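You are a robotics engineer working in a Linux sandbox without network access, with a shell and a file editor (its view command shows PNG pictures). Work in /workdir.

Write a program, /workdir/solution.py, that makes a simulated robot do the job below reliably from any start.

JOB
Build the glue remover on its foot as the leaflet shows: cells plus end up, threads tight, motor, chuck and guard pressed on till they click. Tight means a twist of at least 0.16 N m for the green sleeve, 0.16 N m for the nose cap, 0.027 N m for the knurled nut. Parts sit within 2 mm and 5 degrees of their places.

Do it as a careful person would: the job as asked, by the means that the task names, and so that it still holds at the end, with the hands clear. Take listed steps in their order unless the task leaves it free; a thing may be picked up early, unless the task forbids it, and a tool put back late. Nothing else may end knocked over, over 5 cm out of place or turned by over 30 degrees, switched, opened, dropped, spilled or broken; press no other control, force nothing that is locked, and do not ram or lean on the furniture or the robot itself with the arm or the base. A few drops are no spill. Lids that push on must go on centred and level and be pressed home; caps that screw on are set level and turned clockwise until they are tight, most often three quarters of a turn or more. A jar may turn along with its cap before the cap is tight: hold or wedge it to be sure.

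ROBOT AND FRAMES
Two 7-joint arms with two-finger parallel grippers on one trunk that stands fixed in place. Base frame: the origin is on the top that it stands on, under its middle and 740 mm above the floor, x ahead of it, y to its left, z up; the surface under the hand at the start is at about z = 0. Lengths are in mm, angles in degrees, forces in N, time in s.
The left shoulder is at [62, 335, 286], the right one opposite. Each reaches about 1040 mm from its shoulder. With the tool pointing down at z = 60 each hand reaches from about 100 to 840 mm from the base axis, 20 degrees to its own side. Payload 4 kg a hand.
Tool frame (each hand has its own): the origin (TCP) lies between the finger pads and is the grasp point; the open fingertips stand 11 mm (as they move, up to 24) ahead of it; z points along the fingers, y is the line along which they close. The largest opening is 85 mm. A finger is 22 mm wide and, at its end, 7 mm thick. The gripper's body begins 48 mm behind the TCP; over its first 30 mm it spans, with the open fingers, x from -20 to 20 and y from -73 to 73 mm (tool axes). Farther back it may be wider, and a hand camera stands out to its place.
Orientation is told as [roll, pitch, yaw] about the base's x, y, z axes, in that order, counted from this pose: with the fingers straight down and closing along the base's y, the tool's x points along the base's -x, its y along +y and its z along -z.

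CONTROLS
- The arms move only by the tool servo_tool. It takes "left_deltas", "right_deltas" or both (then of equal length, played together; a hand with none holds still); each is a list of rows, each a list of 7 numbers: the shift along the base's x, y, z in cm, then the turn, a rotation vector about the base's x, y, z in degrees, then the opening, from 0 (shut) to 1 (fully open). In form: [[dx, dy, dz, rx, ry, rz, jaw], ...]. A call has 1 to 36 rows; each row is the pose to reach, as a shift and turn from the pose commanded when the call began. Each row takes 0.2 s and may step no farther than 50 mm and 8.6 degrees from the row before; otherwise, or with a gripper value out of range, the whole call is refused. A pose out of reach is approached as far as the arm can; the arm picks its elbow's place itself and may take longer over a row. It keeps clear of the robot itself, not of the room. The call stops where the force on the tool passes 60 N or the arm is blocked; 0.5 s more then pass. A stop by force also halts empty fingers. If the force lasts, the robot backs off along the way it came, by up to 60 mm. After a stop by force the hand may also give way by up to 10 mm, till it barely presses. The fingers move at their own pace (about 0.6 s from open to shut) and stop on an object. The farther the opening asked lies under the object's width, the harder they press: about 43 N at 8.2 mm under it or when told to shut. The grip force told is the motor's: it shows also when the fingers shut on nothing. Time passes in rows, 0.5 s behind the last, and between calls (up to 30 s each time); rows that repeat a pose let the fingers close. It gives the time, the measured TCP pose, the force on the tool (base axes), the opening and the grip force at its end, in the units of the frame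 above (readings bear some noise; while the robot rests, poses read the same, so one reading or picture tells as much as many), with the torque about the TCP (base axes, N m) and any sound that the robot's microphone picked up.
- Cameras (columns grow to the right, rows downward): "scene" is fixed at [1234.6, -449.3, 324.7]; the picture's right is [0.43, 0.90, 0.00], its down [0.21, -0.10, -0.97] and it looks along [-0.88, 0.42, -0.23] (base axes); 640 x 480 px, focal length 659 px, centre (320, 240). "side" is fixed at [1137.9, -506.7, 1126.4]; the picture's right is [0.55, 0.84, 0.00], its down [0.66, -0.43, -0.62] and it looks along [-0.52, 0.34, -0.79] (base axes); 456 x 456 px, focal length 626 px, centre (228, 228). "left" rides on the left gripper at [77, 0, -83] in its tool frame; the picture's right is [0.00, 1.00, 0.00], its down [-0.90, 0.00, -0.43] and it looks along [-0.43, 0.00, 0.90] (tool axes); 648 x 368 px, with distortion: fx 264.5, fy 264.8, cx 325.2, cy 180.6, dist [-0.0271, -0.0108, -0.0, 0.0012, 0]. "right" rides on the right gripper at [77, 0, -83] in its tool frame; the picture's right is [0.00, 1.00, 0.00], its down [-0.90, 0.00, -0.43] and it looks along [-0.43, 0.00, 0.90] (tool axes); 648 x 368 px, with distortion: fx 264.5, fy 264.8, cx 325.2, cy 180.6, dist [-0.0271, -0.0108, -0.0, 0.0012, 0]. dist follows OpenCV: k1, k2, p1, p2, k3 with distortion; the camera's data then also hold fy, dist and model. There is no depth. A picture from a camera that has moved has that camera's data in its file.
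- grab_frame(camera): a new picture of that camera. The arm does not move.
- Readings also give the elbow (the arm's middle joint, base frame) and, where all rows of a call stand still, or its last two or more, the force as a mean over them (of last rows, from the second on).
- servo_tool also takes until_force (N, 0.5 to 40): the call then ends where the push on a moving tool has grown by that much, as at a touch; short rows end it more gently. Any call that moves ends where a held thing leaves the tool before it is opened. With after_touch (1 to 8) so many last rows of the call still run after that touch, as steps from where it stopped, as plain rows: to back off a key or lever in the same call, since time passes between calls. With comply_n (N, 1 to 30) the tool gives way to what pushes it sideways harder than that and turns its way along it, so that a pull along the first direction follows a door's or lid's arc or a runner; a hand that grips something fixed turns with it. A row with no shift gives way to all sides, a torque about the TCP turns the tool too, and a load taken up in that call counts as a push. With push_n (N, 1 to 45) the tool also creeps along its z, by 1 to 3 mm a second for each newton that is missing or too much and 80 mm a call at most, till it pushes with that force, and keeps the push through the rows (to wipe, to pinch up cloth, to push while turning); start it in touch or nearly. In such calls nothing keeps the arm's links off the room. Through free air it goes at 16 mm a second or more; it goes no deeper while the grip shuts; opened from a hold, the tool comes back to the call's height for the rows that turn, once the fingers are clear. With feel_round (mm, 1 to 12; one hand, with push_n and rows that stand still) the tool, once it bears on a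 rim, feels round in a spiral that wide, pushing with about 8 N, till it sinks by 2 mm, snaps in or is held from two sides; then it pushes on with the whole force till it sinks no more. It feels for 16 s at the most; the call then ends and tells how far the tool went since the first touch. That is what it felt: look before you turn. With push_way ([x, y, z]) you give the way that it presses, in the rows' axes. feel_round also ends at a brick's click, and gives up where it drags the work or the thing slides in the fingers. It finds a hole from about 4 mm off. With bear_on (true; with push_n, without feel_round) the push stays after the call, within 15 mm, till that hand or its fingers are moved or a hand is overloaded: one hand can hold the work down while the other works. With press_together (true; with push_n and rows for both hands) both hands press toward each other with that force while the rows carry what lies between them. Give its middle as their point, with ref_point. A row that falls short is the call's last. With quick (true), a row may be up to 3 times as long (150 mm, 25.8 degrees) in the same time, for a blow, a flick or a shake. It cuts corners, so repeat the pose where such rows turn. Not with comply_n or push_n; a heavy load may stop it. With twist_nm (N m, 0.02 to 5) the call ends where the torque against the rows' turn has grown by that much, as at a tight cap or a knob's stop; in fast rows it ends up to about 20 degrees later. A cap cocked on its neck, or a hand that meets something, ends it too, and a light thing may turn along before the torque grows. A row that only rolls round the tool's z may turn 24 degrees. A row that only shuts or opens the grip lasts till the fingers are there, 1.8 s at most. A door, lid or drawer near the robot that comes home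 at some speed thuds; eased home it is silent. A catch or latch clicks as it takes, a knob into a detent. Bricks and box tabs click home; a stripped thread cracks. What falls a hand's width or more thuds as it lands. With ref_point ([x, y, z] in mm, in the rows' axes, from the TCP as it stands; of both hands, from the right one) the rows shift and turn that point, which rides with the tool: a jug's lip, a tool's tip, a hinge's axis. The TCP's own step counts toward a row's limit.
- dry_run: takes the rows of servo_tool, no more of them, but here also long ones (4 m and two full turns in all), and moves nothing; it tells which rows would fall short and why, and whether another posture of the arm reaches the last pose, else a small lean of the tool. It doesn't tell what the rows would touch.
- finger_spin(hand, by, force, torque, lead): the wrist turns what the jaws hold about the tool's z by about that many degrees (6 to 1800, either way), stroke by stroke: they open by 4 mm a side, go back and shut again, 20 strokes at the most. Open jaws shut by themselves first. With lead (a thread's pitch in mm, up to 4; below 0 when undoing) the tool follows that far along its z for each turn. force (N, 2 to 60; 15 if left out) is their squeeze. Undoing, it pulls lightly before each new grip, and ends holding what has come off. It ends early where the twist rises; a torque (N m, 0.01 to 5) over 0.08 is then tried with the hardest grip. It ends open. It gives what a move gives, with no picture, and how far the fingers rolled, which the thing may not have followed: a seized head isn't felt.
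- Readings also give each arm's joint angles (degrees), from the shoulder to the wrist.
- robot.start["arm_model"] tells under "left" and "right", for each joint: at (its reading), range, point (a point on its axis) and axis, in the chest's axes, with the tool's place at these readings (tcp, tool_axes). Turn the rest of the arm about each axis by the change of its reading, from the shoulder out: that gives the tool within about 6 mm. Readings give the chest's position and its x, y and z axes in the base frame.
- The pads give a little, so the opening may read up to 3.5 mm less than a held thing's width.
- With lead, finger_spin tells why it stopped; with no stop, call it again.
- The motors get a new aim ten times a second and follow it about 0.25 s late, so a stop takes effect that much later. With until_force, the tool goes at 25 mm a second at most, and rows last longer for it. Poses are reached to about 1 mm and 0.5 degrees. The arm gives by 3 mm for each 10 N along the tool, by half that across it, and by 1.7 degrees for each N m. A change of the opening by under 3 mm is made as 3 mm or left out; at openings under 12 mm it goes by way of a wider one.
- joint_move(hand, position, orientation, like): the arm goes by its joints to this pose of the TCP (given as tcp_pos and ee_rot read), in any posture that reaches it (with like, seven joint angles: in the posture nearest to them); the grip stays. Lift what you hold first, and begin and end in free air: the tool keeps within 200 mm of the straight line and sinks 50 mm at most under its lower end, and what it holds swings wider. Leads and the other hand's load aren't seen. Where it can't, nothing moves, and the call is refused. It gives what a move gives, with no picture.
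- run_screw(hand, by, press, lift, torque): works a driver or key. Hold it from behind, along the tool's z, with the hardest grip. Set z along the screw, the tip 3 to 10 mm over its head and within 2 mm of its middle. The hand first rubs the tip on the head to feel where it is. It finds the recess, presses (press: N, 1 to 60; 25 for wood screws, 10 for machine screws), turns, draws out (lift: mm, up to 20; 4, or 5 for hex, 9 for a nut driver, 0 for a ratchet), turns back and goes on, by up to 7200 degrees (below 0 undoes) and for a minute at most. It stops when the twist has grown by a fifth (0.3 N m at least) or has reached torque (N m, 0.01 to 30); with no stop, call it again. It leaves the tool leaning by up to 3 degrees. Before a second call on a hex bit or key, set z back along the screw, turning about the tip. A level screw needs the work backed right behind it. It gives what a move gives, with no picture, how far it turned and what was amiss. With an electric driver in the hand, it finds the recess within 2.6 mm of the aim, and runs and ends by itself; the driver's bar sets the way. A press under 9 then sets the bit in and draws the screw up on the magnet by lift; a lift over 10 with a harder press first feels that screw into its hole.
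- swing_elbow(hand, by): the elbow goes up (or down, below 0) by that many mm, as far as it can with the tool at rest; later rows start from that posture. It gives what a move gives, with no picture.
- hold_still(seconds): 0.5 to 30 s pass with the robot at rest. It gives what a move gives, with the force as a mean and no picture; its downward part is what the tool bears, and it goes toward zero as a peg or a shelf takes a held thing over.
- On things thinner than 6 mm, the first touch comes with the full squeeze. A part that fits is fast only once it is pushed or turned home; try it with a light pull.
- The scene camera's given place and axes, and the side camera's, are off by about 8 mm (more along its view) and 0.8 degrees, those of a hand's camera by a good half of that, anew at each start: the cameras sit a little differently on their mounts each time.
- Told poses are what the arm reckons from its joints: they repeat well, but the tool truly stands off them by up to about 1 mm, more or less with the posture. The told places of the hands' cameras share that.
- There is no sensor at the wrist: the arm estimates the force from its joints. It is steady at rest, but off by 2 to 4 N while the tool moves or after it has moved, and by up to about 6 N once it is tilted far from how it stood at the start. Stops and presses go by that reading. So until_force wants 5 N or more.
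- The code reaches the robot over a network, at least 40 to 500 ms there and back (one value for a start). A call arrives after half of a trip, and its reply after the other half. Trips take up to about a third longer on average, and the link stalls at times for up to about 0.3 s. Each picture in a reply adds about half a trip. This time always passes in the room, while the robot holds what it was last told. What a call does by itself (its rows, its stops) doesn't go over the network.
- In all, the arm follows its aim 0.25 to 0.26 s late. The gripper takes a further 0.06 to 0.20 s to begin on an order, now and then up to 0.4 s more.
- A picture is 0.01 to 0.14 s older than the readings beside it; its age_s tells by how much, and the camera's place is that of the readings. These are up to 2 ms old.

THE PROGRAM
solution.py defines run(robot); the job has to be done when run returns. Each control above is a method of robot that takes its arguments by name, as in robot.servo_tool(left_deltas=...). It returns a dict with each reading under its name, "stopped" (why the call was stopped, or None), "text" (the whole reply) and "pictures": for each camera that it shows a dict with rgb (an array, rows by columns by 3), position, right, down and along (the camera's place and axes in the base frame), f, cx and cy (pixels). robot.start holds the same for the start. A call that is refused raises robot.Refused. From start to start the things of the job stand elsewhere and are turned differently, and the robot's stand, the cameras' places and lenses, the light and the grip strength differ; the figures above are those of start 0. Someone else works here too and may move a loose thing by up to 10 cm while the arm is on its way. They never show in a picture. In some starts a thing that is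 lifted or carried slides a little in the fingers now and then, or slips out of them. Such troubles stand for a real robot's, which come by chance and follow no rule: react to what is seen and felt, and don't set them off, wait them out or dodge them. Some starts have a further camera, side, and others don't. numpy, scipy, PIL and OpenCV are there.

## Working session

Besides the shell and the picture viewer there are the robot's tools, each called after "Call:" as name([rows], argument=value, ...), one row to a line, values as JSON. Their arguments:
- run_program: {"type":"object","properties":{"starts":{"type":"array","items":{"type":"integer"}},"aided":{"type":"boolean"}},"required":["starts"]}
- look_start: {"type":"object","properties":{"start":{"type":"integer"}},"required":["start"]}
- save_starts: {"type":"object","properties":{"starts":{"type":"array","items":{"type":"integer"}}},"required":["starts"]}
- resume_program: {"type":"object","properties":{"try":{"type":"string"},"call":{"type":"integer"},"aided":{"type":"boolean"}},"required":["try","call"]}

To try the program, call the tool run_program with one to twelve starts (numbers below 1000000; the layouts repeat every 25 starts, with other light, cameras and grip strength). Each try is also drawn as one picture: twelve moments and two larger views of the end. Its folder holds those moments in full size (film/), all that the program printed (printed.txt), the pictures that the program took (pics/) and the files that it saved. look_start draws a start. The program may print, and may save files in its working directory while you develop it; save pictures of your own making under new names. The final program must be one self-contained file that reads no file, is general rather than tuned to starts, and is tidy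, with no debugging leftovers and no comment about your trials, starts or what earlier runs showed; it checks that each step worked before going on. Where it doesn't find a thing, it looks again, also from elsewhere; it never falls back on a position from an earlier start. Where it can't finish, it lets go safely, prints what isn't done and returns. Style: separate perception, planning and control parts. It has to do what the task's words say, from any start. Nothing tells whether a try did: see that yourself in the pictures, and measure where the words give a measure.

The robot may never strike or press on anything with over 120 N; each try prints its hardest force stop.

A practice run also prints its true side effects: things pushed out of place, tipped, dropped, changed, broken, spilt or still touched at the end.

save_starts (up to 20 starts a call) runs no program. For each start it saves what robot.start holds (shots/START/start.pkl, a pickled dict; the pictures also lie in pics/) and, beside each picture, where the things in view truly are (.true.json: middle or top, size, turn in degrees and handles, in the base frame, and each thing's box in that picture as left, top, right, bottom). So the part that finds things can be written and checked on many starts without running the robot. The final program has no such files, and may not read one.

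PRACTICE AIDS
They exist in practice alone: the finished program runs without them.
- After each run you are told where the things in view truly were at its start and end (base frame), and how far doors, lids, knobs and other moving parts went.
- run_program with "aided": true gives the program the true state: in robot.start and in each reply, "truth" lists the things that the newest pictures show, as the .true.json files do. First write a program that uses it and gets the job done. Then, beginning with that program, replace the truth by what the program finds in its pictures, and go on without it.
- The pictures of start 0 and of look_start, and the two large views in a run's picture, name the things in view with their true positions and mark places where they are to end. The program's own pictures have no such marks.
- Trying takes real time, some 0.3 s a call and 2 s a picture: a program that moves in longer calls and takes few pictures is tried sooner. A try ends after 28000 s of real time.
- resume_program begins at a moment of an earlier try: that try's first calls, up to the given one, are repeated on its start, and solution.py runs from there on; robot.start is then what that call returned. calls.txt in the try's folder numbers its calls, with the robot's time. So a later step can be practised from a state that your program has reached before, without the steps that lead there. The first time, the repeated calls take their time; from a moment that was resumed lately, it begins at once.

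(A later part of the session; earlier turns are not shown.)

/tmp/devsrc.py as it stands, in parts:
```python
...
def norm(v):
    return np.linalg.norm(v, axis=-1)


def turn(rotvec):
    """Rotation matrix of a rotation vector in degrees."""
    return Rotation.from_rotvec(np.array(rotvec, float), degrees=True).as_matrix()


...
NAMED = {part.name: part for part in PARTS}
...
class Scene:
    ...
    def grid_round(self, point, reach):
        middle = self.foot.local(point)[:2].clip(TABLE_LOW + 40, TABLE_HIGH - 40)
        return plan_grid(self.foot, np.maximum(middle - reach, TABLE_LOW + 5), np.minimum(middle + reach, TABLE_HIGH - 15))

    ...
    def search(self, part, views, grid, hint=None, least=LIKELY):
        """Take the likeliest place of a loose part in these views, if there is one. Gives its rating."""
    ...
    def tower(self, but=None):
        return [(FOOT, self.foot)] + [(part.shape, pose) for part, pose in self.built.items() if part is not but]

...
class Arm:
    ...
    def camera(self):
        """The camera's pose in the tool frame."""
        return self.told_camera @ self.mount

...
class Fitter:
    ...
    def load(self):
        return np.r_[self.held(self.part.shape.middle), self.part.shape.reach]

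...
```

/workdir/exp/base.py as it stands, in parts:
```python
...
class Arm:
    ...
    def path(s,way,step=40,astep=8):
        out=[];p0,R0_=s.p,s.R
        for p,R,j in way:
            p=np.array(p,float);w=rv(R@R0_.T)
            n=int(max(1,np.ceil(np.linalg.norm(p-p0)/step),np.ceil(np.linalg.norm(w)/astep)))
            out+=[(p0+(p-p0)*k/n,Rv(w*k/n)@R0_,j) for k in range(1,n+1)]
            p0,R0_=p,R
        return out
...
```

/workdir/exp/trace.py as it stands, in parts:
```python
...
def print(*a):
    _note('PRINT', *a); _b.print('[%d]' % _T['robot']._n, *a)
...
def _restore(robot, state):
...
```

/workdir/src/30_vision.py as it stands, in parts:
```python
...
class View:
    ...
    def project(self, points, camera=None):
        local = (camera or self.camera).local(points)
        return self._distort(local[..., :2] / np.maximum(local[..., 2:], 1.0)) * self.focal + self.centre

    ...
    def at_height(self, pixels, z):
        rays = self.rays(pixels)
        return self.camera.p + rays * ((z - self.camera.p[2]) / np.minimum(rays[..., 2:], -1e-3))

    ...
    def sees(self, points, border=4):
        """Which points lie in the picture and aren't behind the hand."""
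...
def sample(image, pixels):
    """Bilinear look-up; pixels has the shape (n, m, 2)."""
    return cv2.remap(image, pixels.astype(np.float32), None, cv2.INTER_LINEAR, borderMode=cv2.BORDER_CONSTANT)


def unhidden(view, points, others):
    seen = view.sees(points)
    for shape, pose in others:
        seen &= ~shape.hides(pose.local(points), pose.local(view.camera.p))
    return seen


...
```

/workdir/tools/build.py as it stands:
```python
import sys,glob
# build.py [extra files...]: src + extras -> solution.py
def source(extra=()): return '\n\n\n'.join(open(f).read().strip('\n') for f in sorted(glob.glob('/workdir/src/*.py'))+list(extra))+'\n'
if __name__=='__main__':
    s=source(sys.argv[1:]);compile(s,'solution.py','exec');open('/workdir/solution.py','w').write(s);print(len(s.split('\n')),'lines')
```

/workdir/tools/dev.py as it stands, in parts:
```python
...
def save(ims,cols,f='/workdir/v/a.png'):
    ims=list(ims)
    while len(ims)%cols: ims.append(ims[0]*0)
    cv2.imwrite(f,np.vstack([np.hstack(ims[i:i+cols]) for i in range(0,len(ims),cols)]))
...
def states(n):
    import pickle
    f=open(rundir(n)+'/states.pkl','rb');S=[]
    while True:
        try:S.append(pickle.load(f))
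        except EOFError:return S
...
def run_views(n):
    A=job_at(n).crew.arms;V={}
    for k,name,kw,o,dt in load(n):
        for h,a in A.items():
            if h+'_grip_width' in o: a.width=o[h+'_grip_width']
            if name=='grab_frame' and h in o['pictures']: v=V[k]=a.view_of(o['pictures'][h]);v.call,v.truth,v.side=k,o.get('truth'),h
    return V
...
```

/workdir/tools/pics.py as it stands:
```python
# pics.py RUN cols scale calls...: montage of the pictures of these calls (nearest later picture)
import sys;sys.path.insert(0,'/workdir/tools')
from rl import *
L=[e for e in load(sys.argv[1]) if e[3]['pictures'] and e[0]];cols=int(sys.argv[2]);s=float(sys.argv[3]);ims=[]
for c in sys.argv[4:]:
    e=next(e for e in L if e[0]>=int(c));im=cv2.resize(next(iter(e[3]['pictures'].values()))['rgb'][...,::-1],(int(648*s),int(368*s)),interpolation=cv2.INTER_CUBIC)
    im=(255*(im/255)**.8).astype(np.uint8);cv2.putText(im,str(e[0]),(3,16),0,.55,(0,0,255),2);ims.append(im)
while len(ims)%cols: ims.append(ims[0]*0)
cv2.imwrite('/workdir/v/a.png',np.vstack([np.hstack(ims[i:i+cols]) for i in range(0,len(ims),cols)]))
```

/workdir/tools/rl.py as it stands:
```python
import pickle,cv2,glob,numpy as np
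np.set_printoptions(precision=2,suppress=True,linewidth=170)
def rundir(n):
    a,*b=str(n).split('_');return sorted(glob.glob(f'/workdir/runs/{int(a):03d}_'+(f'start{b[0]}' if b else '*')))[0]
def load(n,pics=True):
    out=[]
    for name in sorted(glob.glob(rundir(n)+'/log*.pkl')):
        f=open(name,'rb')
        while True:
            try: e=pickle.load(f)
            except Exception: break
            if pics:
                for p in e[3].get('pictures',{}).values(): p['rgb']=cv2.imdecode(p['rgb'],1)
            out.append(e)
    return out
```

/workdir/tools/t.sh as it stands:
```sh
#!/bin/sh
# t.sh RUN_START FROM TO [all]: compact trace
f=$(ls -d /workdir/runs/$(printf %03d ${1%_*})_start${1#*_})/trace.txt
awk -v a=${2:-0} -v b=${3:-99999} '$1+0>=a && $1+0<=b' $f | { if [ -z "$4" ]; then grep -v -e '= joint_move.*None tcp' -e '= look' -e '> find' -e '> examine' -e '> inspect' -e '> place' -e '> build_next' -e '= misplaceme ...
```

```bash
cd /workdir; tools/t.sh 55_135 505 630 | cut -c1-260 | grep -v "least=\|\[1\]) -> 0.[01]" | head -90
```

```text
 505 1411 = play([3],17.00) tcp(764.8,-75.5,121.1) F[-2.7,2.5,0.5] w17.6 
 506 1414 = play([8],uf=9) tcp(764.9,-75.0,82.3) F[-0.3,3.1,0.3] w17.6 
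 508 1417 = play([8],uf=7) tcp(765.2,-74.6,60.7) F[-2.5,2.7,1.3] w17.6 
 509 1419 = play([3],0) tcp(764.9,-74.7,61.0) F[-2.7,2.0,1.4] w2.7 
 510 1419 = fit_gripped(steel rod,(770.0,-74.3,3.3)/ax[-0.004,-0.0,1.0]/y-0.1,[1]) -> (-14.5,-0.0,56.4)/ax[0.311,0.0,-0.951]/y0.0 
 511 1421 = play([4]) tcp(764.6,-74.7,69.3) F[-2.3,2.0,1.1] w3.9 
 512 1423 = play([5]) tcp(764.7,-74.8,121.0) F[-3.1,1.7,-0.3] w2.7 
 512 1423 < take held (-14.5,-0.0,56.4)/ax[0.311,0.0,-0.951]/y0.0 planned (-13.0,0.0,56.1)/ax[0.309,0.0,-0.951]/y-0.0 
 512 1423 > insert()
 514 1427 = play([2]) tcp(497.2,-36.0,218.7) F[-2.6,1.8,0.7] w2.7 
 515 1427 = fit_held(steel rod,(-14.5,-0.0,56.4)/ax[0.311,0.0,-0.951]/y0.0) -> (-14.5,-0.0,56.4)/ax[0.311,0.0,-0.951]/y0.0 
 516 1430 = play([4],uf=9) tcp(498.2,-35.6,204.3) F[-2.4,2.4,6.3] w2.7 
 516 1430 > _feel_in((500.9,-34.2,124.0)/up/y29.9)
 517 1431 = play([2]) tcp(498.3,-35.9,204.3) F[-2.1,2.8,7.0] w2.7 
 518 1432 = play([2]) tcp(497.2,-36.3,204.3) F[-2.1,3.0,7.9] w2.7 
 519 1434 = play([2],uf=6) tcp(498.1,-35.8,203.9) F[-3.0,2.9,13.2] w2.7 
 520 1435 = play([2]) tcp(498.1,-35.8,203.9) F[-2.9,3.0,13.0] w2.7 
 521 1436 = play([2]) tcp(496.8,-35.8,204.1) F[-2.3,2.6,13.0] w2.7 
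 522 1437 = play([2]) tcp(497.4,-36.5,204.0) F[-2.4,3.3,13.4] w2.7 
 523 1440 = play([25],uf=6) -> TOUCH6 tcp(498.2,-36.4,204.3) F[-2.6,2.5,3.5] w2.7 
 524 1442 = play([6],push_n=21.40) tcp(501.1,-34.5,203.1) F[-2.7,2.1,20.7] w2.7 
 525 1459 = play([6],push_n=22.40,feel_round=2.50) tcp(500.1,-35.0,202.6) F[0.3,3.0,8.3] w2.7 
 526 1460 = play([24],uf=6) -> TOUCH4 tcp(500.2,-34.2,202.9) F[-2.4,3.2,3.7] w2.7 
 527 1462 = play([6],push_n=21.40) tcp(503.4,-32.7,201.9) F[-1.8,2.6,20.0] w2.7 
 528 1480 = play([6],push_n=22.40,feel_round=2.50) tcp(503.8,-34.4,201.3) F[0.4,4.2,8.5] w2.7 
 529 1482 = play([23],uf=6) -> TOUCH7 tcp(504.8,-34.2,201.5) F[-1.1,3.0,1.2] w2.7 
 530 1484 = play([6],push_n=21.40) tcp(510.0,-30.4,198.1) F[1.7,5.1,18.2] w2.7 
 531 1486 = play([20],uf=6) -> TOUCH8 tcp(512.6,-28.7,195.2) F[-3.4,2.2,0.3] w2.7 
 532 1488 = play([6],push_n=21.40) tcp(517.6,-25.1,184.0) F[2.2,5.3,14.5] w2.7 
 532 1488 < _feel_in -> True 
 533 1491 = play([3],17.00) tcp(517.4,-25.2,182.9) F[-2.8,2.2,0.9] w16.8 thud 
 534 1492 = play([5]) tcp(512.5,-28.8,201.9) F[-2.8,1.7,1.0] w16.8 
 534 1492 > sits(steel rod,124,3.00)
 535 1494 = play([3]) tcp(512.3,-28.6,237.1) F[-2.2,1.6,-0.6] w16.8 
 536 1496 = play([3],85.00) tcp(512.3,-28.6,236.6) F[-2.2,1.6,-0.5] w85.0 
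 542 1509 = measure(steel rod,[2],[124.0,126.5,129.0,131.5,134.0]) -> (0.00,(499.5,-33.6,124.5)/ax[0.011,-0.018,1.0]/y-0.1) 
 545 1515 = measure(steel rod,[3],[124.0,126.5,129.0,131.5,134.0,136.5,139.0,141.5]) -> (0.01,(499.7,-33.8,126.6)/ax[-0.0,-0.013,1.0]/y-0.1) 
 549 1529 = measure(steel rod,[4],[124.0,126.5,129.0,131.5,134.0,136.5,139.0,141.5]) -> (0.02,(500.4,-34.4,143.0)/ax[0.001,-0.002,1.0]/y-0.1) 
 549 1529 < inspect -> False [4.0s]
 549 1529 < sits -> False [4.0s]
 549 1529 PRINT Setback: the steel rod doesn't sit right
 549 1529 > recover()
 549 1529 ===== steel rod
 549 1529 > review()
 549 1529 > verify(steel rod)
 549 1529 > sits(steel rod,124,3.00)
 554 1538 = measure(steel rod,[2],[124.0,126.5,129.0,131.5,134.0]) -> (0.01,(500.2,-33.5,130.8)/ax[-0.0,-0.022,1.0]/y-0.1) 
 557 1546 = measure(steel rod,[3],[124.0,126.5,129.0,131.5,134.0,136.5,139.0,141.5]) -> (0.03,(499.9,-34.0,142.1)/ax[0.004,0.003,1.0]/y-0.1) 
 560 1553 = measure(steel rod,[4],[124.0,126.5,129.0,131.5,134.0,136.5,139.0,141.5]) -> (0.02,(500.2,-33.6,142.5)/ax[-0.005,-0.002,1.0]/y-0.1) 
 560 1553 < inspect -> False [4.1s]
 560 1553 < sits -> False [4.1s]
 560 1553 > take_off(steel rod)
 560 1553 < examine -> False None 
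 562 1558 = search(steel rod,[1]) -> 0.21 (533.8,-49.7,13.6)/up/y-0.0 
 568 1581 = search(steel rod,[2],(533.8,-49.7,13.6)/up/y-0.0,0.33) -> 0.35 (600.6,-45.3,0.3)/up/y-0.1 [1.6s]
 568 1581 = identify(steel rod,[2],(600.6,-45.3,0.3)/up/y-0.1) -> (0.37,(599.9,-45.2,0.3)/up/y142.6,1.00) [1.9s]
 568 1581 < examine -> True (599.9,-45.2,0.3)/up/y142.6 [4.4s]
 568 1581 < verify -> False [9.9s]
 573 1595 = search(steel rod,[2],(599.9,-45.2,0.3)/up/y142.6,0.33) -> 0.25 None 
 573 1595 = identify(steel rod,[2],(599.9,-45.2,0.3)/up/y142.6) -> (0.19,(638.3,-48.5,-6.4)/ax[-0.891,0.005,0.453]/y0.1,1.00) [1.9s]
 573 1595 = rule_out(steel rod,(599.9,-45.2,0.3)/up/y142.6) 
 573 1595 = search(steel rod,[1]) -> 0.28 (720.9,-112.2,1.8)/ax[1.0,-0.008,-0.0]/y-180.0 
 573 1595 < examine -> False None [4.1s]
 576 1604 = search(steel rod,[1]) -> 0.57 (803.8,-96.6,1.8)/ax[0.002,1.0,0.0]/y89.9 
 582 1620 = search(steel rod,[2],(803.8,-96.6,1.8)/ax[0.002,1.0,0.0]/y89.9,0.33) -> 0.26 None 
 582 1620 = identify(steel rod,[2],(803.8,-96.6,1.8)/ax[0.002,1.0,0.0]/y89.9) -> (0.24,(798.0,-53.4,4.6)/ax[-0.098,-0.964,0.247]/y-119.3,1.00) [1.7s]
 586 1639 = search(steel rod,[3],(798.0,-53.4,4.6)/ax[-0.098,-0.964,0.247]/y-119.3,0.33) -> 0.09 None 
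 586 1639 = identify(steel rod,[3],(798.0,-53.4,4.6)/ax[-0.098,-0.964,0.247]/y-119.3) -> (0.18,(793.1,-47.0,14.7)/ax[0.088,-0.996,0.024]/y97.1,1.00) [2.1s]
 586 1639 = rule_out(steel rod,(798.0,-53.4,4.6)/ax[-0.098,-0.964,0.247]/y-119.3) 
 586 1639 = search(steel rod,[1]) -> 0.26 (808.2,-102.1,1.8)/ax[0.002,1.0,-0.0]/y-90.2 
 586 1639 < examine -> False None [7.4s]
 591 1654 = search(steel rod,[2],(807.2,-103.2,1.8)/ax[-0.004,1.0,-0.0]/y-89.6,0.33) -> 0.23 None 
 591 1654 = identify(steel rod,[2],(807.2,-103.2,1.8)/ax[-0.004,1.0,-0.0]/y-89.6) -> (0.09,(797.2,-114.2,7.0)/ax[0.004,0.982,0.189]/y-77.0,1.00) [1.6s]
 591 1654 = rule_out(steel rod,(807.2,-103.2,1.8)/ax[-0.004,1.0,-0.0]/y-89.6) 
 591 1654 < examine -> False None [2.9s]
 594 1662 = search(steel rod,[1]) -> 0.28 (476.9,-22.1,13.6)/up/y0.0 
 601 1682 = search(steel rod,[2],(476.9,-22.1,13.6)/up/y0.0,0.33) -> 0.29 None 
 601 1682 = identify(steel rod,[2],(476.9,-22.1,13.6)/up/y0.0) -> (0.30,(476.5,1.2,10.2)/ax[0.611,-0.099,0.785]/y166.8,1.00) [2.4s]
 604 1692 = search(steel rod,[3],(476.5,1.2,10.2)/ax[0.611,-0.099,0.785]/y166.8,0.33) -> 0.25 None [1.6s]
 604 1692 = identify(steel rod,[3],(476.5,1.2,10.2)/ax[0.611,-0.099,0.785]/y166.8) -> (0.29,(487.9,-3.9,3.2)/ax[0.952,0.156,0.262]/y-168.7,1.00) [3.5s]
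 607 1705 = search(steel rod,[4],(487.9,-3.9,3.2)/ax[0.952,0.156,0.262]/y-168.7,0.33) -> 0.25 None [2.0s]
 607 1705 = identify(steel rod,[4],(487.9,-3.9,3.2)/ax[0.952,0.156,0.262]/y-168.7) -> (0.24,(538.8,3.4,15.1)/ax[-1.0,0.005,0.0]/y-3.7,1.00) 
 607 1705 = rule_out(steel rod,(487.9,-3.9,3.2)/ax[0.952,0.156,0.262]/y-168.7) 
 607 1705 = search(steel rod,[1]) -> 0.28 (488.2,-55.5,13.6)/up/y-0.0 
 607 1705 < examine -> False None [14.9s]
 616 1733 = search(steel rod,[2],(476.9,-22.1,13.6)/up/y0.0,0.33) -> 0.30 None 
 616 1733 = identify(steel rod,[2],(476.9,-22.1,13.6)/up/y0.0) -> (0.32,(473.5,0.7,11.1)/ax[0.692,-0.089,0.716]/y-179.7,1.00) [2.3s]
 620 1745 = search(steel rod,[3],(473.5,0.7,11.1)/ax[0.692,-0.089,0.716]/y-179.7,0.33) -> 0.34 (551.7,-56.6,15.1)/ax[-0.004,1.0,0.0]/y90.2 
 620 1745 = identify(steel rod,[3],(551.7,-56.6,15.1)/ax[-0.004,1.0,0.0]/y90.2) -> (0.33,(551.2,3.1,15.4)/ax[-0.352,-0.829,0.435]/y-110.7,1.00) [1.6s]
 624 1758 = search(steel rod,[4],(551.2,3.1,15.4)/ax[-0.352,-0.829,0.435]/y-110.7,0.33) -> 0.33 (555.5,-6.2,15.1)/ax[0.002,-1.0,0.0]/y-90.3 [1.9s]
```

```bash
cd /workdir && tools/t.sh 55_124 335 362 all | cut -c1-330 | grep -v "search(" | tail -32; echo; tools/t.sh 55_131 26 110 | cut -c1-300 | grep -v "search(" | head -60
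```

```text
 343 839 = joint_move([80.15,47.26,-0.37,82.25,14.84,70.98,28.3]) tcp(205.6,100.6,88.5) F[0.3,-0.4,0.2] w84.8 
 344 841 = play([3],41.70) tcp(205.8,100.6,88.4) F[0.0,-0.7,0.1] w42.4 
 345 843 = play([8],uf=9) tcp(206.0,101.4,50.4) F[0.7,-0.5,-0.3] w42.4 
 346 843 = look(right) -> 
 347 846 = play([8],uf=7) tcp(204.9,101.5,28.5) F[0.8,0.1,0.4] w42.4 
 348 848 = play([3],0) tcp(204.9,101.6,28.8) F[0.6,-0.3,0.6] w27.5 
 349 848 = look(right) -> 
 349 848 = fit_gripped(motor,(218.8,74.4,14.1)/ax[-0.445,0.895,-0.0]/y-63.6,[3]) -> (-22.1,-0.2,26.0)/ax[0.915,0.004,-0.403]/y0.3 
 350 850 = play([4]) tcp(204.9,101.2,36.8) F[-0.3,0.1,-1.0] w27.5 
 351 852 = play([5]) tcp(205.6,101.7,88.7) F[0.8,-1.0,-0.1] w27.5 
 351 852 < take held (-22.1,-0.2,26.0)/ax[0.915,0.004,-0.403]/y0.3 planned (-22.0,-0.0,25.5)/ax[0.914,0.0,-0.407]/y0.0 
 351 852 > insert()
 352 854 = joint_move([69.5,40.04,-22.09,92.16,27.06,61.81,28.38]) tcp(167.7,115.9,113.2) F[-0.4,-1.0,-1.5] w27.5 
 353 858 = joint_move([54.32,24.46,-5.4,90.98,42.93,2.41,11.86]) tcp(444.4,292.4,393.3) F[-0.7,0.9,-1.1] w27.5 
 354 861 = joint_move([42.52,28.73,-0.15,95.44,44.09,4.65,19.8]) tcp(591.0,138.4,290.6) F[-0.3,0.3,-1.9] w27.5 
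 355 864 PRINT Setback: the right arm was stopped on its way: stopped (right hand): the held thing left the tool; the commanded pose is now the measured one
 355 864 > recover()
 356 867 = play([3],0) tcp(383.6,177.2,177.4) F[-2.3,1.9,0.5] w0.0 
 356 867 PRINT While putting a part away: the motor slipped out of the fingers
 356 867 ===== motor
 356 867 > build_next()
 356 867 > review()
 356 867 > verify(motor cup)
 356 867 > sits(motor cup,58.60,1.60)
 356 867 > inspect(motor cup)
 357 869 = play([3],85.00) tcp(383.7,177.3,177.3) F[-2.3,2.0,0.4] w85.3 thud,thud,thud 
 358 873 = joint_move([53.56,38.87,7.25,93.26,31.79,-3.11,51.52]) tcp(551.2,219.6,206.9) F[-0.5,-1.0,0.4] w85.3 thud 
 359 876 = joint_move([65.41,31.7,-0.21,97.4,33.43,30.03,59.99]) tcp(380.0,174.3,175.7) F[0.1,-0.6,-0.4] w85.3 
 360 879 = joint_move([71.26,37.79,-0.0,90.48,20.66,48.44,95.23]) tcp(306.5,148.0,125.9) F[0.0,-0.8,0.5] w85.3 
 361 879 = look(right) -> 
 361 879 = misplacement(motor cup,[1]) -> [-0.33,-0.03,-0.71] 
 362 884 = joint_move([71.89,41.79,0.95,66.63,13.07,82.13,32.5]) tcp(294.3,144.9,203.8) F[-0.4,-0.8,0.8] w85.3 

 29 134 = identify(nose cap,[2],(554.5,29.3,0.3)/up/y0.2) -> (0.67,(554.5,29.3,0.3)/up/y159.2,0.41) 
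 29 134 < examine -> True (554.5,29.3,0.3)/up/y159.2 [3.8s]
 29 134 > move_aside(nose cap)
 29 134 > take(nose cap,Carry(1.21 right w48.0 open[62.0,62.0] grasp(0.0,0.0,22.2)/ax[0.0,0.0,-1.0]/y-60.0 goal(269.2,93.4,0.3)/up/y-180.0 above[36,53,0,66,0,62,63] over[64,37,0,99,0,43,56]))
 31 144 = play([3],62.00) tcp(554.5,28.9,82.3) F[0.2,1.0,-0.2] w62.3 
 32 147 = play([8],uf=9) tcp(555.0,29.2,44.1) F[-1.0,1.5,0.1] w61.9 
 34 150 = play([8],uf=7) tcp(554.6,29.2,22.4) F[-0.4,0.9,1.7] w61.9 
 35 152 = play([3],0) tcp(554.9,29.6,22.9) F[-1.4,0.7,4.0] w47.9 
 36 152 = fit_gripped(nose cap,(554.5,29.3,0.3)/up/y159.2,[2]) -> (0.4,-0.4,22.3)/ax[0.006,0.001,-1.0]/y-59.9 
 37 154 = play([4]) tcp(554.6,29.3,30.9) F[-0.5,1.7,-2.8] w47.9 
 38 156 = play([5]) tcp(554.7,29.0,82.8) F[-1.2,2.2,-2.5] w47.9 
 38 156 < take held (0.4,-0.4,22.3)/ax[0.006,0.001,-1.0]/y-59.9 planned (0.0,0.0,22.2)/ax[0.0,0.0,-1.0]/y-60.0 
 38 156 > set_down((269.2,93.4,0.3)/up/y-180.0,[63.5,37.44,-0.04,99.08,0.04,43.49,56.4],62.00)
 40 160 PRINT Setback: the right arm was stopped on its way: stopped (right hand): the held thing left the tool; the commanded pose is now the measured one
 40 160 > recover()
 41 161 = play([3],0) tcp(293.1,101.6,84.1) F[-0.8,1.3,-1.1] w0.0 
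 41 161 PRINT While putting a part away: the nose cap slipped out of the fingers
 41 161 > clear_round_foot()
 42 164 = play([3],85.00) tcp(293.1,101.6,84.1) F[-0.9,1.3,-1.0] w85.1 
 47 178 = identify(rod guard,[2],(497.3,8.9,11.0)/ax[-0.506,0.863,0.0]/y122.3) -> (0.65,(497.3,8.9,11.0)/ax[-0.506,0.863,0.0]/y120.6,0.10) 
 47 178 < examine -> True (497.3,8.9,11.0)/ax[-0.506,0.863,0.0]/y120.6 [5.0s]
 47 178 > move_aside(rod guard)
 47 178 > take(rod guard,Carry(0.75 right w21.4 open[35.4,35.4] grasp(-20.4,0.0,51.0)/ax[1.0,-0.0,-0.0]/y-0.0 goal(299.6,75.9,11.0)/ax[-0.866,0.5,0.0]/y-120.0 above[43,46,0,78,0,56,78] over[65,37,0,98,0,45,84])
 49 197 = play([3],35.40) tcp(471.9,53.1,91.0) F[0.2,2.0,-0.8] w36.1 
 50 199 = play([8],uf=9) tcp(471.3,52.9,53.0) F[-0.5,1.4,1.2] w35.7 
 52 203 = play([8],uf=7) tcp(471.7,53.0,31.1) F[-0.7,0.8,2.0] w36.1 
 53 204 = play([3],0) tcp(471.7,53.0,31.6) F[-0.6,0.9,2.5] w20.5 
 54 204 = fit_gripped(rod guard,(497.4,8.7,11.0)/ax[-0.498,0.867,0.0]/y121.5,[1]) -> (-51.0,-0.3,20.7)/ax[1.0,-0.003,-0.003]/y-35.0 
 55 207 = play([4]) tcp(471.9,53.0,39.6) F[-1.0,1.3,-1.5] w20.5 
 56 209 = play([5]) tcp(472.5,53.5,90.9) F[-0.8,0.3,-1.8] w20.5 
 56 209 < take held (-51.0,-0.3,20.7)/ax[1.0,-0.003,-0.003]/y-35.0 planned (-51.0,0.0,20.4)/ax[1.0,0.0,-0.0]/y-90.0 
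 56 209 > set_down((299.6,75.9,11.0)/ax[-0.866,0.5,0.0]/y-120.0,[65.43,36.68,-0.04,98.38,0.04,44.95,84.48],35.40)
 58 211 = fit_held(rod guard,(-51.0,-0.3,20.7)/ax[1.0,-0.003,-0.003]/y-35.0) -> (-51.0,-0.3,20.7)/ax[1.0,-0.003,-0.003]/y-35.0 
 59 215 = play([11],uf=9) -> TOUCH11 tcp(256.3,101.8,50.4) F[0.2,0.5,1.4] w20.5 
 59 215 PRINT Setback: the hand was stopped on its way down: TOUCH11
 59 215 > recover()
 59 215 > set_down((497.4,8.7,11.0)/ax[-0.498,0.867,0.0]/y121.5,[42.77,45.95,-0.03,78.45,0.03,55.61,77.55],35.40)
 60 216 = play([3]) tcp(255.5,101.7,85.7) F[-0.1,1.0,-2.4] w20.5 
 62 218 = fit_held(rod guard,(-51.0,-0.3,20.7)/ax[1.0,-0.003,-0.003]/y-35.0) -> (-51.0,-0.3,20.7)/ax[1.0,-0.003,-0.003]/y-35.0 
 63 222 = play([11],uf=9) tcp(472.9,53.1,36.4) F[-1.8,1.6,-0.1] w20.5 
 64 225 = play([13],uf=5) -> TOUCH9 tcp(473.3,53.5,31.5) F[0.2,0.7,0.8] w20.5 
 65 227 = play([3],35.40) tcp(473.2,53.5,31.4) F[-0.1,1.4,0.1] w35.3 
 66 229 = play([5]) tcp(472.6,54.0,62.0) F[0.4,-0.1,-1.8] w35.3 
 66 229 > clear_round_foot()
 67 231 = play([3],85.00) tcp(472.6,53.9,61.2) F[0.3,-0.2,-2.0] w85.1 
 72 245 = identify(rod guard,[2],(498.5,9.1,11.0)/ax[-0.504,0.864,-0.0]/y-63.5) -> (0.68,(498.9,8.3,11.0)/ax[-0.504,0.864,-0.0]/y-59.1,0.12) 
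 72 245 < examine -> True (498.9,8.3,11.0)/ax[-0.504,0.864,-0.0]/y-59.1 [4.8s]
 72 245 > move_aside(rod guard)
 72 245 > take(rod guard,Carry(0.75 right w21.4 open[35.4,35.4] grasp(-20.4,-0.0,51.0)/ax[1.0,0.0,-0.0]/y0.0 goal(299.6,75.9,11.0)/ax[-0.866,0.5,0.0]/y60.0 above[43,46,0,78,0,56,78] over[65,37,0,98,0,45,84]))
 74 264 = play([3],35.40) tcp(473.5,52.3,91.1) F[-1.0,1.5,-0.5] w36.1 
 75 266 = play([8],uf=9) tcp(473.4,52.5,53.4) F[0.1,2.2,1.0] w35.7 
 77 269 = play([8],uf=7) tcp(473.1,53.1,30.8) F[0.3,0.4,0.2] w35.7 
 78 271 = play([3],0) tcp(473.3,53.0,31.1) F[0.4,0.4,0.6] w20.5 
 79 271 = fit_gripped(rod guard,(498.6,9.0,10.9)/ax[-0.499,0.867,-0.0]/y-60.2,[1]) -> (-50.9,-0.4,20.1)/ax[1.0,-0.001,0.002]/y-133.7 
 80 274 = play([4]) tcp(472.9,53.1,38.8) F[-0.4,1.1,-3.0] w20.5 
 81 275 = play([5]) tcp(473.3,52.9,92.1) F[-0.2,2.4,-2.5] w20.5 
 81 275 < take held (-50.9,-0.4,20.1)/ax[1.0,-0.001,0.002]/y-133.7 planned (-51.0,-0.0,20.4)/ax[1.0,0.0,-0.0]/y90.0 
 81 275 > set_down((299.6,75.9,11.0)/ax[-0.866,0.5,0.0]/y60.0,[65.43,36.68,-0.04,98.38,0.04,44.95,84.48],35.40)
 83 277 = fit_held(rod guard,(-50.9,-0.4,20.1)/ax[1.0,-0.001,0.002]/y-133.7) -> (-50.9,-0.4,20.1)/ax[1.0,-0.001,0.002]/y-133.7 
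 84 282 = play([12],uf=9) -> TOUCH11 tcp(255.9,101.4,49.7) F[-0.1,0.9,1.2] w20.5 
```

```bash
cd /workdir && sed -n 146,330p src/30_vision.py; python3 tools/pics.py 55_135 3 0.8 510 515 562 568 601 624
```

```text
                self._slopes[0.0] = field * (ridge / (size * size + 0.035 ** 2))[..., None]
        return self._slopes[blur]


def sample(image, pixels):
    """Bilinear look-up; pixels has the shape (n, m, 2)."""
    return cv2.remap(image, pixels.astype(np.float32), None, cv2.INTER_LINEAR, borderMode=cv2.BORDER_CONSTANT)


def unhidden(view, points, others):
    seen = view.sees(points)
    for shape, pose in others:
        seen &= ~shape.hides(pose.local(points), pose.local(view.camera.p))
    return seen


def outline_in(view, shape, pose, others=()):
    """The shape's visible edges: points, pixels, normals in the picture and weights."""
    points, tangents, weights = shape.outline(pose.local(view.camera.p))
    points, tangents = pose(points), tangents @ pose.R.T
    seen = unhidden(view, points, others) & (points[:, 2] > -0.5)
    points, tangents, weights = points[seen], tangents[seen], weights[seen]
    pixels = view.project(points)
    along = (view.project(points + 0.1 * tangents) - pixels) / 0.1
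    return points, pixels, unit(along) @ [[0, 1], [-1, 0]], weights * norm(along)


def edge_support(view, pixels, normals, blur=0.0):
    """How well edges in the picture agree with these normals; pixels has the shape (n, m, 2)."""
    double = np.stack([normals[:, 0] ** 2 - normals[:, 1] ** 2, 2 * normals[:, 0] * normals[:, 1]], -1)
    return (sample(view.slopes(blur), pixels) * double[:, None]).sum(-1)


def edge_score(views, shape, pose, others=()):
    got = total = 0.0
    for view in views:
        _, pixels, normals, weights = outline_in(view, shape, pose, others)
        if len(pixels):
            near = pixels[:, None] + np.array([-0.5, 0, 0.5])[:, None] * normals[:, None]
            got += weights @ edge_support(view, near, normals).max(1)
            total += weights.sum()
    return got / (total + 10.0)


def colour_score(views, shape, pose, others=()):
    got = total = 0.0
    for view in views:
        points, colours, weights = shape.skin(pose.local(view.camera.p))
        points = pose(points)
        weights = weights * unhidden(view, points, others) * view.scale(points)
        for colour in set(colours[weights > 0]) - {COLOURS.index("any")}:
            own = colours == colour
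            got += weights[own] @ sample(view.likeness(COLOURS[colour]), view.project(points[own])[None])[0]
            total += weights[own].sum()
    return got / (total + 1e-6)


def bare_share(views, points, others=()):
    """The share of these points at which the pictures show the ground."""
    got, total = 0.0, 1e-6
    for view in views:
        seen = unhidden(view, points, others)
        got += sample(view.bareness(), view.project(points)[None])[0] @ seen
        total += seen.sum()
    return got / total


def surround_score(views, shape, pose, others=()):
    """The share of bare ground just outside a thing's silhouette."""
    got, total = 4.0, 5.0
    others = [thing for thing in others if thing[0] not in (BLOCK, PEDESTAL)]
    for view in views:
        pixels = view.project(pose(shape.points))
        hull = cv2.convexHull(pixels.astype(np.float32))[:, 0]
        edges = np.roll(hull, -1, 0) - hull
        lengths = np.r_[0, np.cumsum(norm(edges))]
        ticks = np.linspace(0, lengths[-1], 48, endpoint=False)
        k = np.searchsorted(lengths, ticks, "right") - 1
        ring = hull[k] + unit(edges[k]) * (ticks - lengths[k])[:, None] \
            + unit(edges[k]) @ [[0, -1], [1, 0]] * (2.5 + 1.5 * view.scale(pose.p))
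        seen = unhidden(view, view.at_height(ring, 1.0), others)
        got += sample(view.bareness(), ring[None])[0] @ seen
        total += seen.sum()
    return got / total


def agreement(views, shape, pose, shifts, others, blur):
    """For each shift of a pose, how well edges and colours agree with the pictures."""
    score = np.zeros(len(shifts))
    for view in views:
        middle = pose(shape.middle)
        moves = (view.project(middle + shifts) - view.project(middle)).astype(np.float32)
        points, pixels, normals, weights = outline_in(view, shape, pose, others)
        if len(points):
            score += (0.5 + blur) * weights @ edge_support(view, pixels[:, None] + moves, normals, blur) / weights.sum()
        points, colours, weights = shape.skin(pose.local(view.camera.p))
        weights = weights * unhidden(view, pose(points), others)
        for colour in set(colours[weights > 0]) - {COLOURS.index("any")}:
            own = np.flatnonzero(colours == colour)[::3]
            moved = view.project(pose(points[own]))[:, None] + moves
            score += weights[own] @ sample(view.likeness(COLOURS[colour]), moved) * 3 / weights.sum()
    return score


def seek(views, shape, pose, span, turns=(0,), others=(), axes=np.eye(3), steps=13):
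    """Slide a pose along the first two axes, and turn it about the third, to where edges and colours agree."""
    ticks = np.linspace(-span, span, steps)
    shifts = np.array(list(itertools.product(ticks, ticks, [0]))) @ axes.T
    options = []
    for angle in turns:
        turned = pose.turned(turn(axes[:, 2] * angle), pose(shape.middle))
        score = agreement(views, shape, turned, shifts, others, 1.5) - 0.01 * norm(shifts) / span
        options.append((score.max(), turned.shifted(shifts[score.argmax()])))
    return max(options, key=lambda option: option[0])[1]


def seek_freely(views, shape, middle, span, others, count=10):
    """The likeliest poses of a thing at any slope whose middle is within span of this point."""
    shifts = np.array(list(itertools.product(np.linspace(-span, span, 9), repeat=3)))
    options = []
    for slope in np.linspace(0, 180, 10):
        for yaw in np.linspace(0, 360, int(np.sin(np.radians(slope)) * 15) + 1, endpoint=False):
            R = turn(Z * yaw) @ turn(Y * slope)
            pose = Pose(middle - R @ shape.middle, R)
            score = agreement(views, shape, pose, shifts, others, 2.5) - 9 * (pose(shape.points)[:, 2].min() + shifts[:, 2] < -4)
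            options.append((score.max(), pose.shifted(shifts[score.argmax()])))
    return [pose for _, pose in sorted(options, key=lambda option: -option[0])[:count]]


def nearest_edges(view, pixels, normals, reach):
    """For each pixel, the offset along its normal of the likeliest edge, and that edge's strength."""
    step = 0.5
    offsets = np.arange(-reach - 1, reach + 1.01, step)
    tangents = normals @ [[0, 1], [-1, 0]]
    line = pixels[:, None] + offsets[:, None] * normals[:, None]
    colour = sum(sample(view.rgb, line + side * tangents[:, None]) for side in (-0.7, 0, 0.7)) / 3
    slope = norm(colour[:, 2:] - colour[:, :-2]) / (np.sqrt(colour[:, 1:-1].mean((1, 2)))[:, None] + 4)
    slope = gaussian_filter1d(slope, 0.8, axis=1, mode="nearest")
    mid, low, high, offsets = slope[:, 1:-1], slope[:, :-2], slope[:, 2:], offsets[2:-2]
    strength = mid * mid / (mid * mid + 0.7 ** 2) * ((mid >= low) & (mid > high))
    best = (strength * np.sqrt(mid) * np.exp(-(offsets / reach) ** 2)).argmax(1)
    rows = np.arange(len(best))
    mid, low, high = mid[rows, best], low[rows, best], high[rows, best]
    return offsets[best] + step * (0.5 * (high - low) / np.maximum(2 * mid - low - high, 1e-6)).clip(-1, 1), \
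        strength[rows, best]


def refine(views, shape, pose, freedom, axes=np.eye(3), others=(), reaches=(4, 3, 2, 2, 1.5, 1.5)):
    """Fit a shape's pose to edges. freedom gives how far it may be expected to shift (3 values)
    and turn (3 values), along the given axes, about its middle. Its size may be a little off."""
    prior, firmness = pose, 1 / np.maximum(np.r_[freedom, 0.007], 1e-3) ** 2
    for reach in reaches:
        middle = pose(shape.middle)
        rows, misses, weights = [], [], []
        for view in views:
            points, pixels, normals, weight = outline_in(view, shape, pose, others)
            if len(points):
                offset, strength = nearest_edges(view, pixels, normals, reach)
                pull = np.einsum("ni,nij->nj", normals, view.jacobian(points))
                rows.append(np.c_[pull @ axes, np.radians(np.cross(points - middle, pull)) @ axes,
                                  (pull * (points - middle)).sum(1)])
                misses.append(offset)
                weights.append(weight * strength / 8)
        if not rows:
            break
        rows, misses, weights = np.vstack(rows), np.concatenate(misses), np.concatenate(weights)
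        drift = np.r_[(middle - prior(shape.middle)) @ axes, rotvec(pose.R @ prior.R.T) @ axes, 0]
        step = np.zeros(7)
        for width in reach * np.array([1.0, 0.6, 0.4, 0.3]):
            trust = weights / (1 + ((misses - rows @ step) / width) ** 2) ** 2 / 0.3 ** 2
            step = np.linalg.solve((rows.T * trust) @ rows + np.diag(firmness),
                                   (rows.T * trust) @ misses - firmness * drift)
        pose = pose.turned(turn(axes @ step[3:6]), middle).shifted(axes @ step[:3])
    return pose
```

View /workdir/v/a.png

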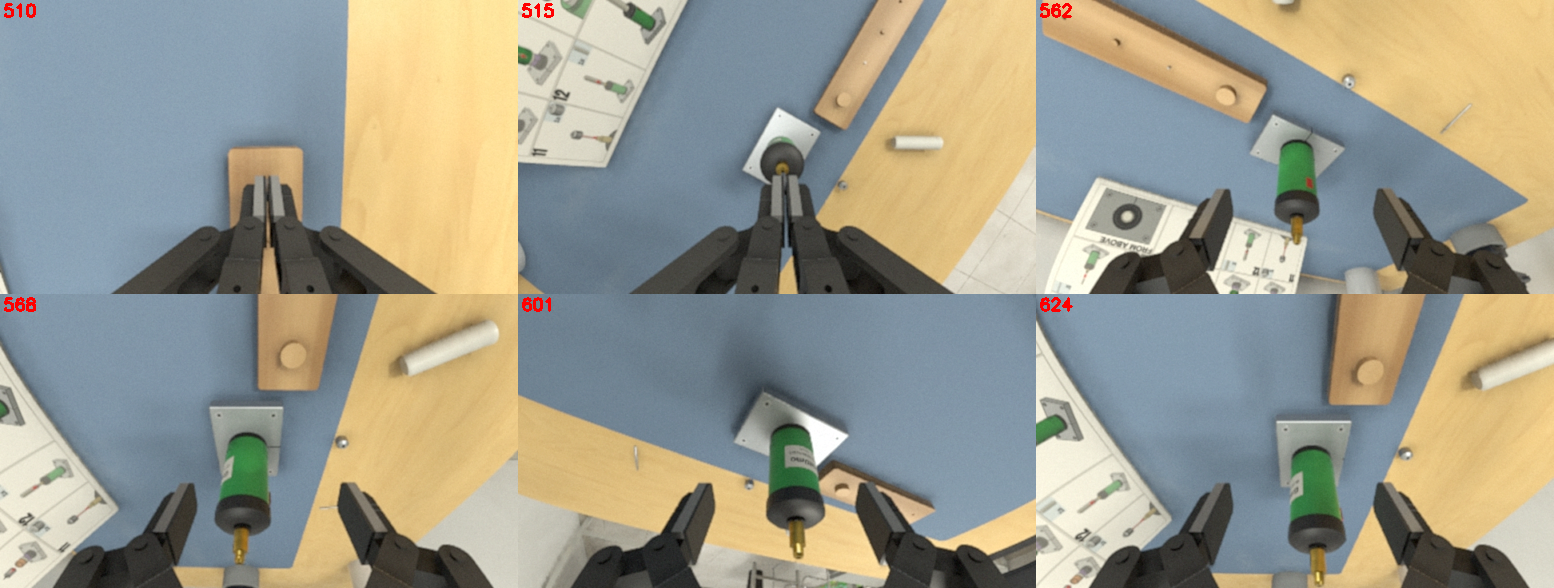

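```bash
cd /workdir && cat > /tmp/a.py <<'EOF'
exec(open('/workdir/tools/dev.py').read())
import os,pickle
out=[]
for d in sorted(glob.glob('runs/0[345]*')):
    n=d[5:8]+'_'+d.split('start')[-1]
    if int(d[5:8])<39 or not os.path.exists(d+'/states.pkl') or not glob.glob(d+'/log*.pkl'): continue
    if 'steel rod' not in open(d+'/trace.txt').read(): continue
    try: L=load(n,False)
    except Exception as e: print(n,e);continue
    T={};last=None
    for k,name,kw,o,dt in L:
        t=[t for t in o.get('truth') or [] if t['name']=='steel rod']
        if name=='grab_frame' and t and t[0]['tilt']>80 and t[0]['centre'][2]<20: T[k]=t[0]
    if n=='055_135': T={k:{'name':'steel rod','centre':[346,-177,1.5],'yaw':-171,'tilt':90} for k,name,kw,o,dt in L if name=='grab_frame' and k>534}
    if T: print(n,len(T),sorted({tuple(np.round(t['centre']).astype(int).tolist()) for t in T.values()})[:6]);out.append((n,T))
pickle.dump(out,open('/tmp/rods.pkl','wb'))
EOF
OMP_NUM_THREADS=1 python3 /tmp/a.py
```

```text
040_27 16 [(621, 22, 1), (622, 23, 1), (622, 24, 1), (622, 25, 1), (626, 41, 1)]
041_27 27 [(622, 24, 1), (623, 28, 1), (634, 35, 1), (641, 50, 1), (641, 51, 1), (644, 33, 1)]
042_27 13 [(621, 22, 1), (622, 24, 1), (671, -69, 17), (671, -69, 18)]
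043_29 8 [(190, 117, 1), (548, -188, 17), (549, -188, 17)]
044_30 14 [(675, -8, 17), (853, 4, 1), (854, 3, 1), (855, 3, 1)]
045_31 63 [(611, 8, 1), (611, 9, 1)]
048_22 9 [(456, 87, 17), (515, -43, 1)]
049_31 160 [(406, 68, 1), (407, 69, 1), (418, 68, 1), (438, 27, 1), (439, 27, 1), (443, 40, 1)]
054_34 21 [(411, 63, 17), (411, 63, 18), (640, -46, 1)]
054_36 19 [(494, 6, 1), (494, 7, 1), (537, -69, 17), (537, -68, 17)]
054_40 19 [(456, 95, 17), (751, -26, 1), (751, -26, 2)]
055_135 57 [(346, -177, 2)]
```

```bash
cd /workdir && cat > tools/rods.py <<'EOF'
# test set: pictures that show a lying rod, with its true middle
exec(open('/workdir/tools/dev.py').read())
import pickle
def rod_cases():
    for n,T in pickle.load(open('/tmp/rods.pkl','rb')):
        V=run_views(n);S=states(n)
        ks=[k for k in T if k in V and V[k].width>60 and V[k].sees(np.array([T[k]['centre']],float),15)[0]]
        for k in ks[::max(1,len(ks)//10)]:
            job=_restore(None,([s for s in S if s[0]<=k] or S[:1])[-1][2]);sc=job.scene;rod=NAMED['steel rod']
            sc.loose.pop(rod,None);sc.built.pop(rod,None);sc.ruled_out=[]
            c=np.array(T[k]['centre'],float)
            if unhidden(V[k],c[None],sc.tower())[0]: yield n,k,sc,V[k],c
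EOF
cat > /tmp/a.py <<'EOF'
exec(open('/workdir/tools/rods.py').read())
C=list(rod_cases());print(len(C));ims=[]
def streaks(v):
    rgb=v.rgb.astype(np.uint8)
    change=norm(np.log(cv2.GaussianBlur(v.rgb,(0,0),.6)+10)-np.log(cv2.medianBlur(rgb,15)+10.0))
    return change**2/(change**2+.15**2)
for n,k,sc,v,c in C[::max(1,len(C)//12)][:12]:
    u=v.project(c).astype(int);x0,y0=np.clip(u-[110,80],0,[648-220,368-160])
    a=v.rgb[y0:y0+160,x0:x0+220,::-1].astype(np.uint8).copy();b=np.dstack([(streaks(v)[y0:y0+160,x0:x0+220]*255).astype(np.uint8)]*3)
    cv2.putText(a,'%s:%d'%(n,k),(2,12),0,.4,(0,0,255));ims.append(np.hstack([a,b]))
save(ims,3)
EOF
OMP_NUM_THREADS=1 python3 /tmp/a.py
```

```text
138
```

View /workdir/v/a.png

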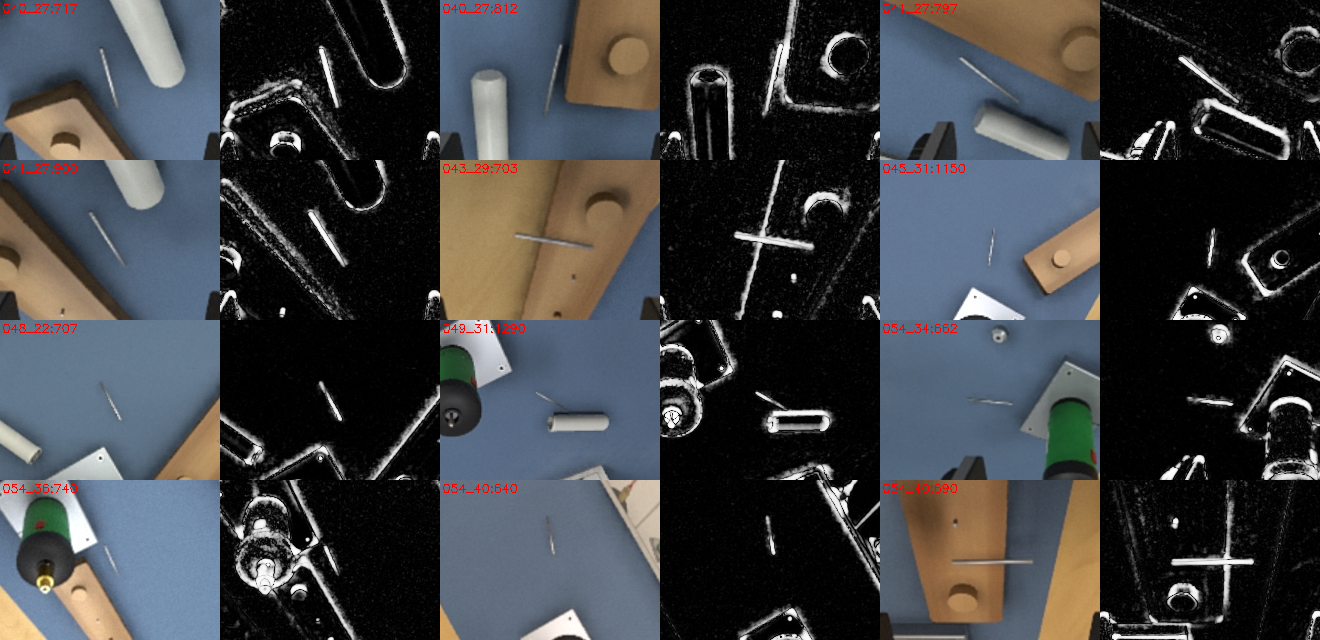

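```bash
cd /workdir && cat > /tmp/a.py <<'EOF'
exec(open('/workdir/tools/rods.py').read())
C=list(rod_cases());print(len(C));ims=[]
rod=NAMED['steel rod']
def streaks(self):
    level=np.log(self.rgb+10);grid=np.dstack(np.meshgrid(*(np.arange(n,dtype=np.float32) for n in self.size)));best=0
    for angle in range(0,180,15):
        along,across=turn(Z*angle)[:2,:2].T
        smooth=sum(sample(level,grid+k*along) for k in (-3,-1.5,0,1.5,3))/5
        left,right=(smooth-sample(smooth,grid+side*4.5*across) for side in(-1,1))
        best=np.maximum(best,np.sqrt(np.maximum((left*right).sum(-1),0))-0.6*norm(left-right))
    return (best**2/(best**2+.08**2)).astype(np.float32)
for n,k,sc,v,c in C[::max(1,len(C)//12)][:10]+C[-9::6]:
    u=v.project(c).astype(int);x0,y0=np.clip(u-[110,80],0,[648-220,368-160]);t=time.time()
    a=v.rgb[y0:y0+160,x0:x0+220,::-1].astype(np.uint8).copy();b=np.dstack([(streaks(v)[y0:y0+160,x0:x0+220]*255).astype(np.uint8)]*3)
    cv2.putText(a,'%s:%d'%(n,k),(2,12),0,.4,(0,0,255));ims.append(np.hstack([a,b]))
print(time.time()-t)
save(ims,3)
# present search
R=[]
for n,k,sc,v,c in C:
    s=sc.search(rod,[v],sc.grid_round(v.at_height(v.centre,0),300),least=0.0);p=sc.loose.pop(rod,None)
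    R.append((n,k,round(norm(v.camera.p-c)),round(s,2),p is not None and norm((p(rod.shape.middle)-c)[:2])<12))
print('hits',sum(r[4] for r in R),len(R));print([(r[0],r[1],r[2],float(r[3])) for r in R if not r[4]])
print(np.percentile([r[3] for r in R if r[4]],[0,10,25,50,90]))
EOF
OMP_NUM_THREADS=1 python3 /tmp/a.py
```

```text
138
0.314816951751709
hits 74 138
[('040_27', 721, 166, 0.35), ('040_27', 753, 165, 0.36), ('040_27', 793, 165, 0.33), ('040_27', 846, 164, 0.36), ('041_27', 721, 166, 0.33), ('041_27', 741, 165, 0.34), ('041_27', 819, 171, 0.2), ('041_27', 822, 159, 0.27), ('041_27', 839, 174, 0.11), ('041_27', 860, 165, 0.14), ('041_27', 863, 166, 0.16), ('042_27', 736, 165, 0.54), ('042_27', 780, 165, 0.3), ('043_29', 703, 166, 0.46), ('044_30', 765, 165, 0.43), ('044_30', 767, 166, 0.16), ('045_31', 1136, 364, 0.3), ('045_31', 1150, 354, 0.36), ('045_31', 1162, 238, 0.25), ('045_31', 1183, 157, 0.35), ('045_31', 1235, 221, 0.57), ('045_31', 1267, 226, 0.24), ('045_31', 1329, 161, 0.17), ('045_31', 1362, 173, 0.4), ('048_22', 734, 166, 0.27), ('048_22', 737, 166, 0.47), ('049_31', 860, 382, 0.29), ('049_31', 1329, 165, 0.34), ('054_34', 639, 306, 0.42), ('054_34', 642, 321, 0.35), ('054_34', 645, 342, 0.3), ('054_34', 648, 344, 0.39), ('054_34', 654, 322, 0.34), ('054_34', 660, 325, 0.3), ('054_34', 662, 309, 0.31), ('054_34', 668, 321, 0.29), ('054_34', 673, 214, 0.3), ('054_34', 677, 217, 0.38), ('054_34', 680, 166, 0.21), ('054_34', 706, 166, 0.27), ('054_34', 709, 166, 0.29), ('054_36', 787, 165, 0.25), ('054_36', 791, 166, 0.43), ('054_40', 640, 370, 0.49), ('054_40', 643, 358, 0.41), ('054_40', 645, 358, 0.41), ('054_40', 687, 166, 0.38), ('054_40', 690, 165, 0.42), ('055_135', 539, 395, 0.34), ('055_135', 545, 395, 0.24), ('055_135', 549, 390, 0.38), ('055_135',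 551, 390, 0.38), ('055_135', 554, 435, 0.26), ('055_135', 560, 395, 0.36), ('055_135', 562, 340, 0.21), ('055_135', 565, 305, 0.43), ('055_135', 594, 408, 0.35), ('055_135', 601, 340, 0.34), ('055_135', 604, 409, 0.43), ('055_135', 607, 328, 0.28), ('055_135', 612, 287, 0.31), ('055_135', 616, 340, 0.37), ('055_135', 651, 414, 0.31), ('055_135', 689, 353, 0.23)]
[0.36 0.4  0.46 0.52 0.61]
```

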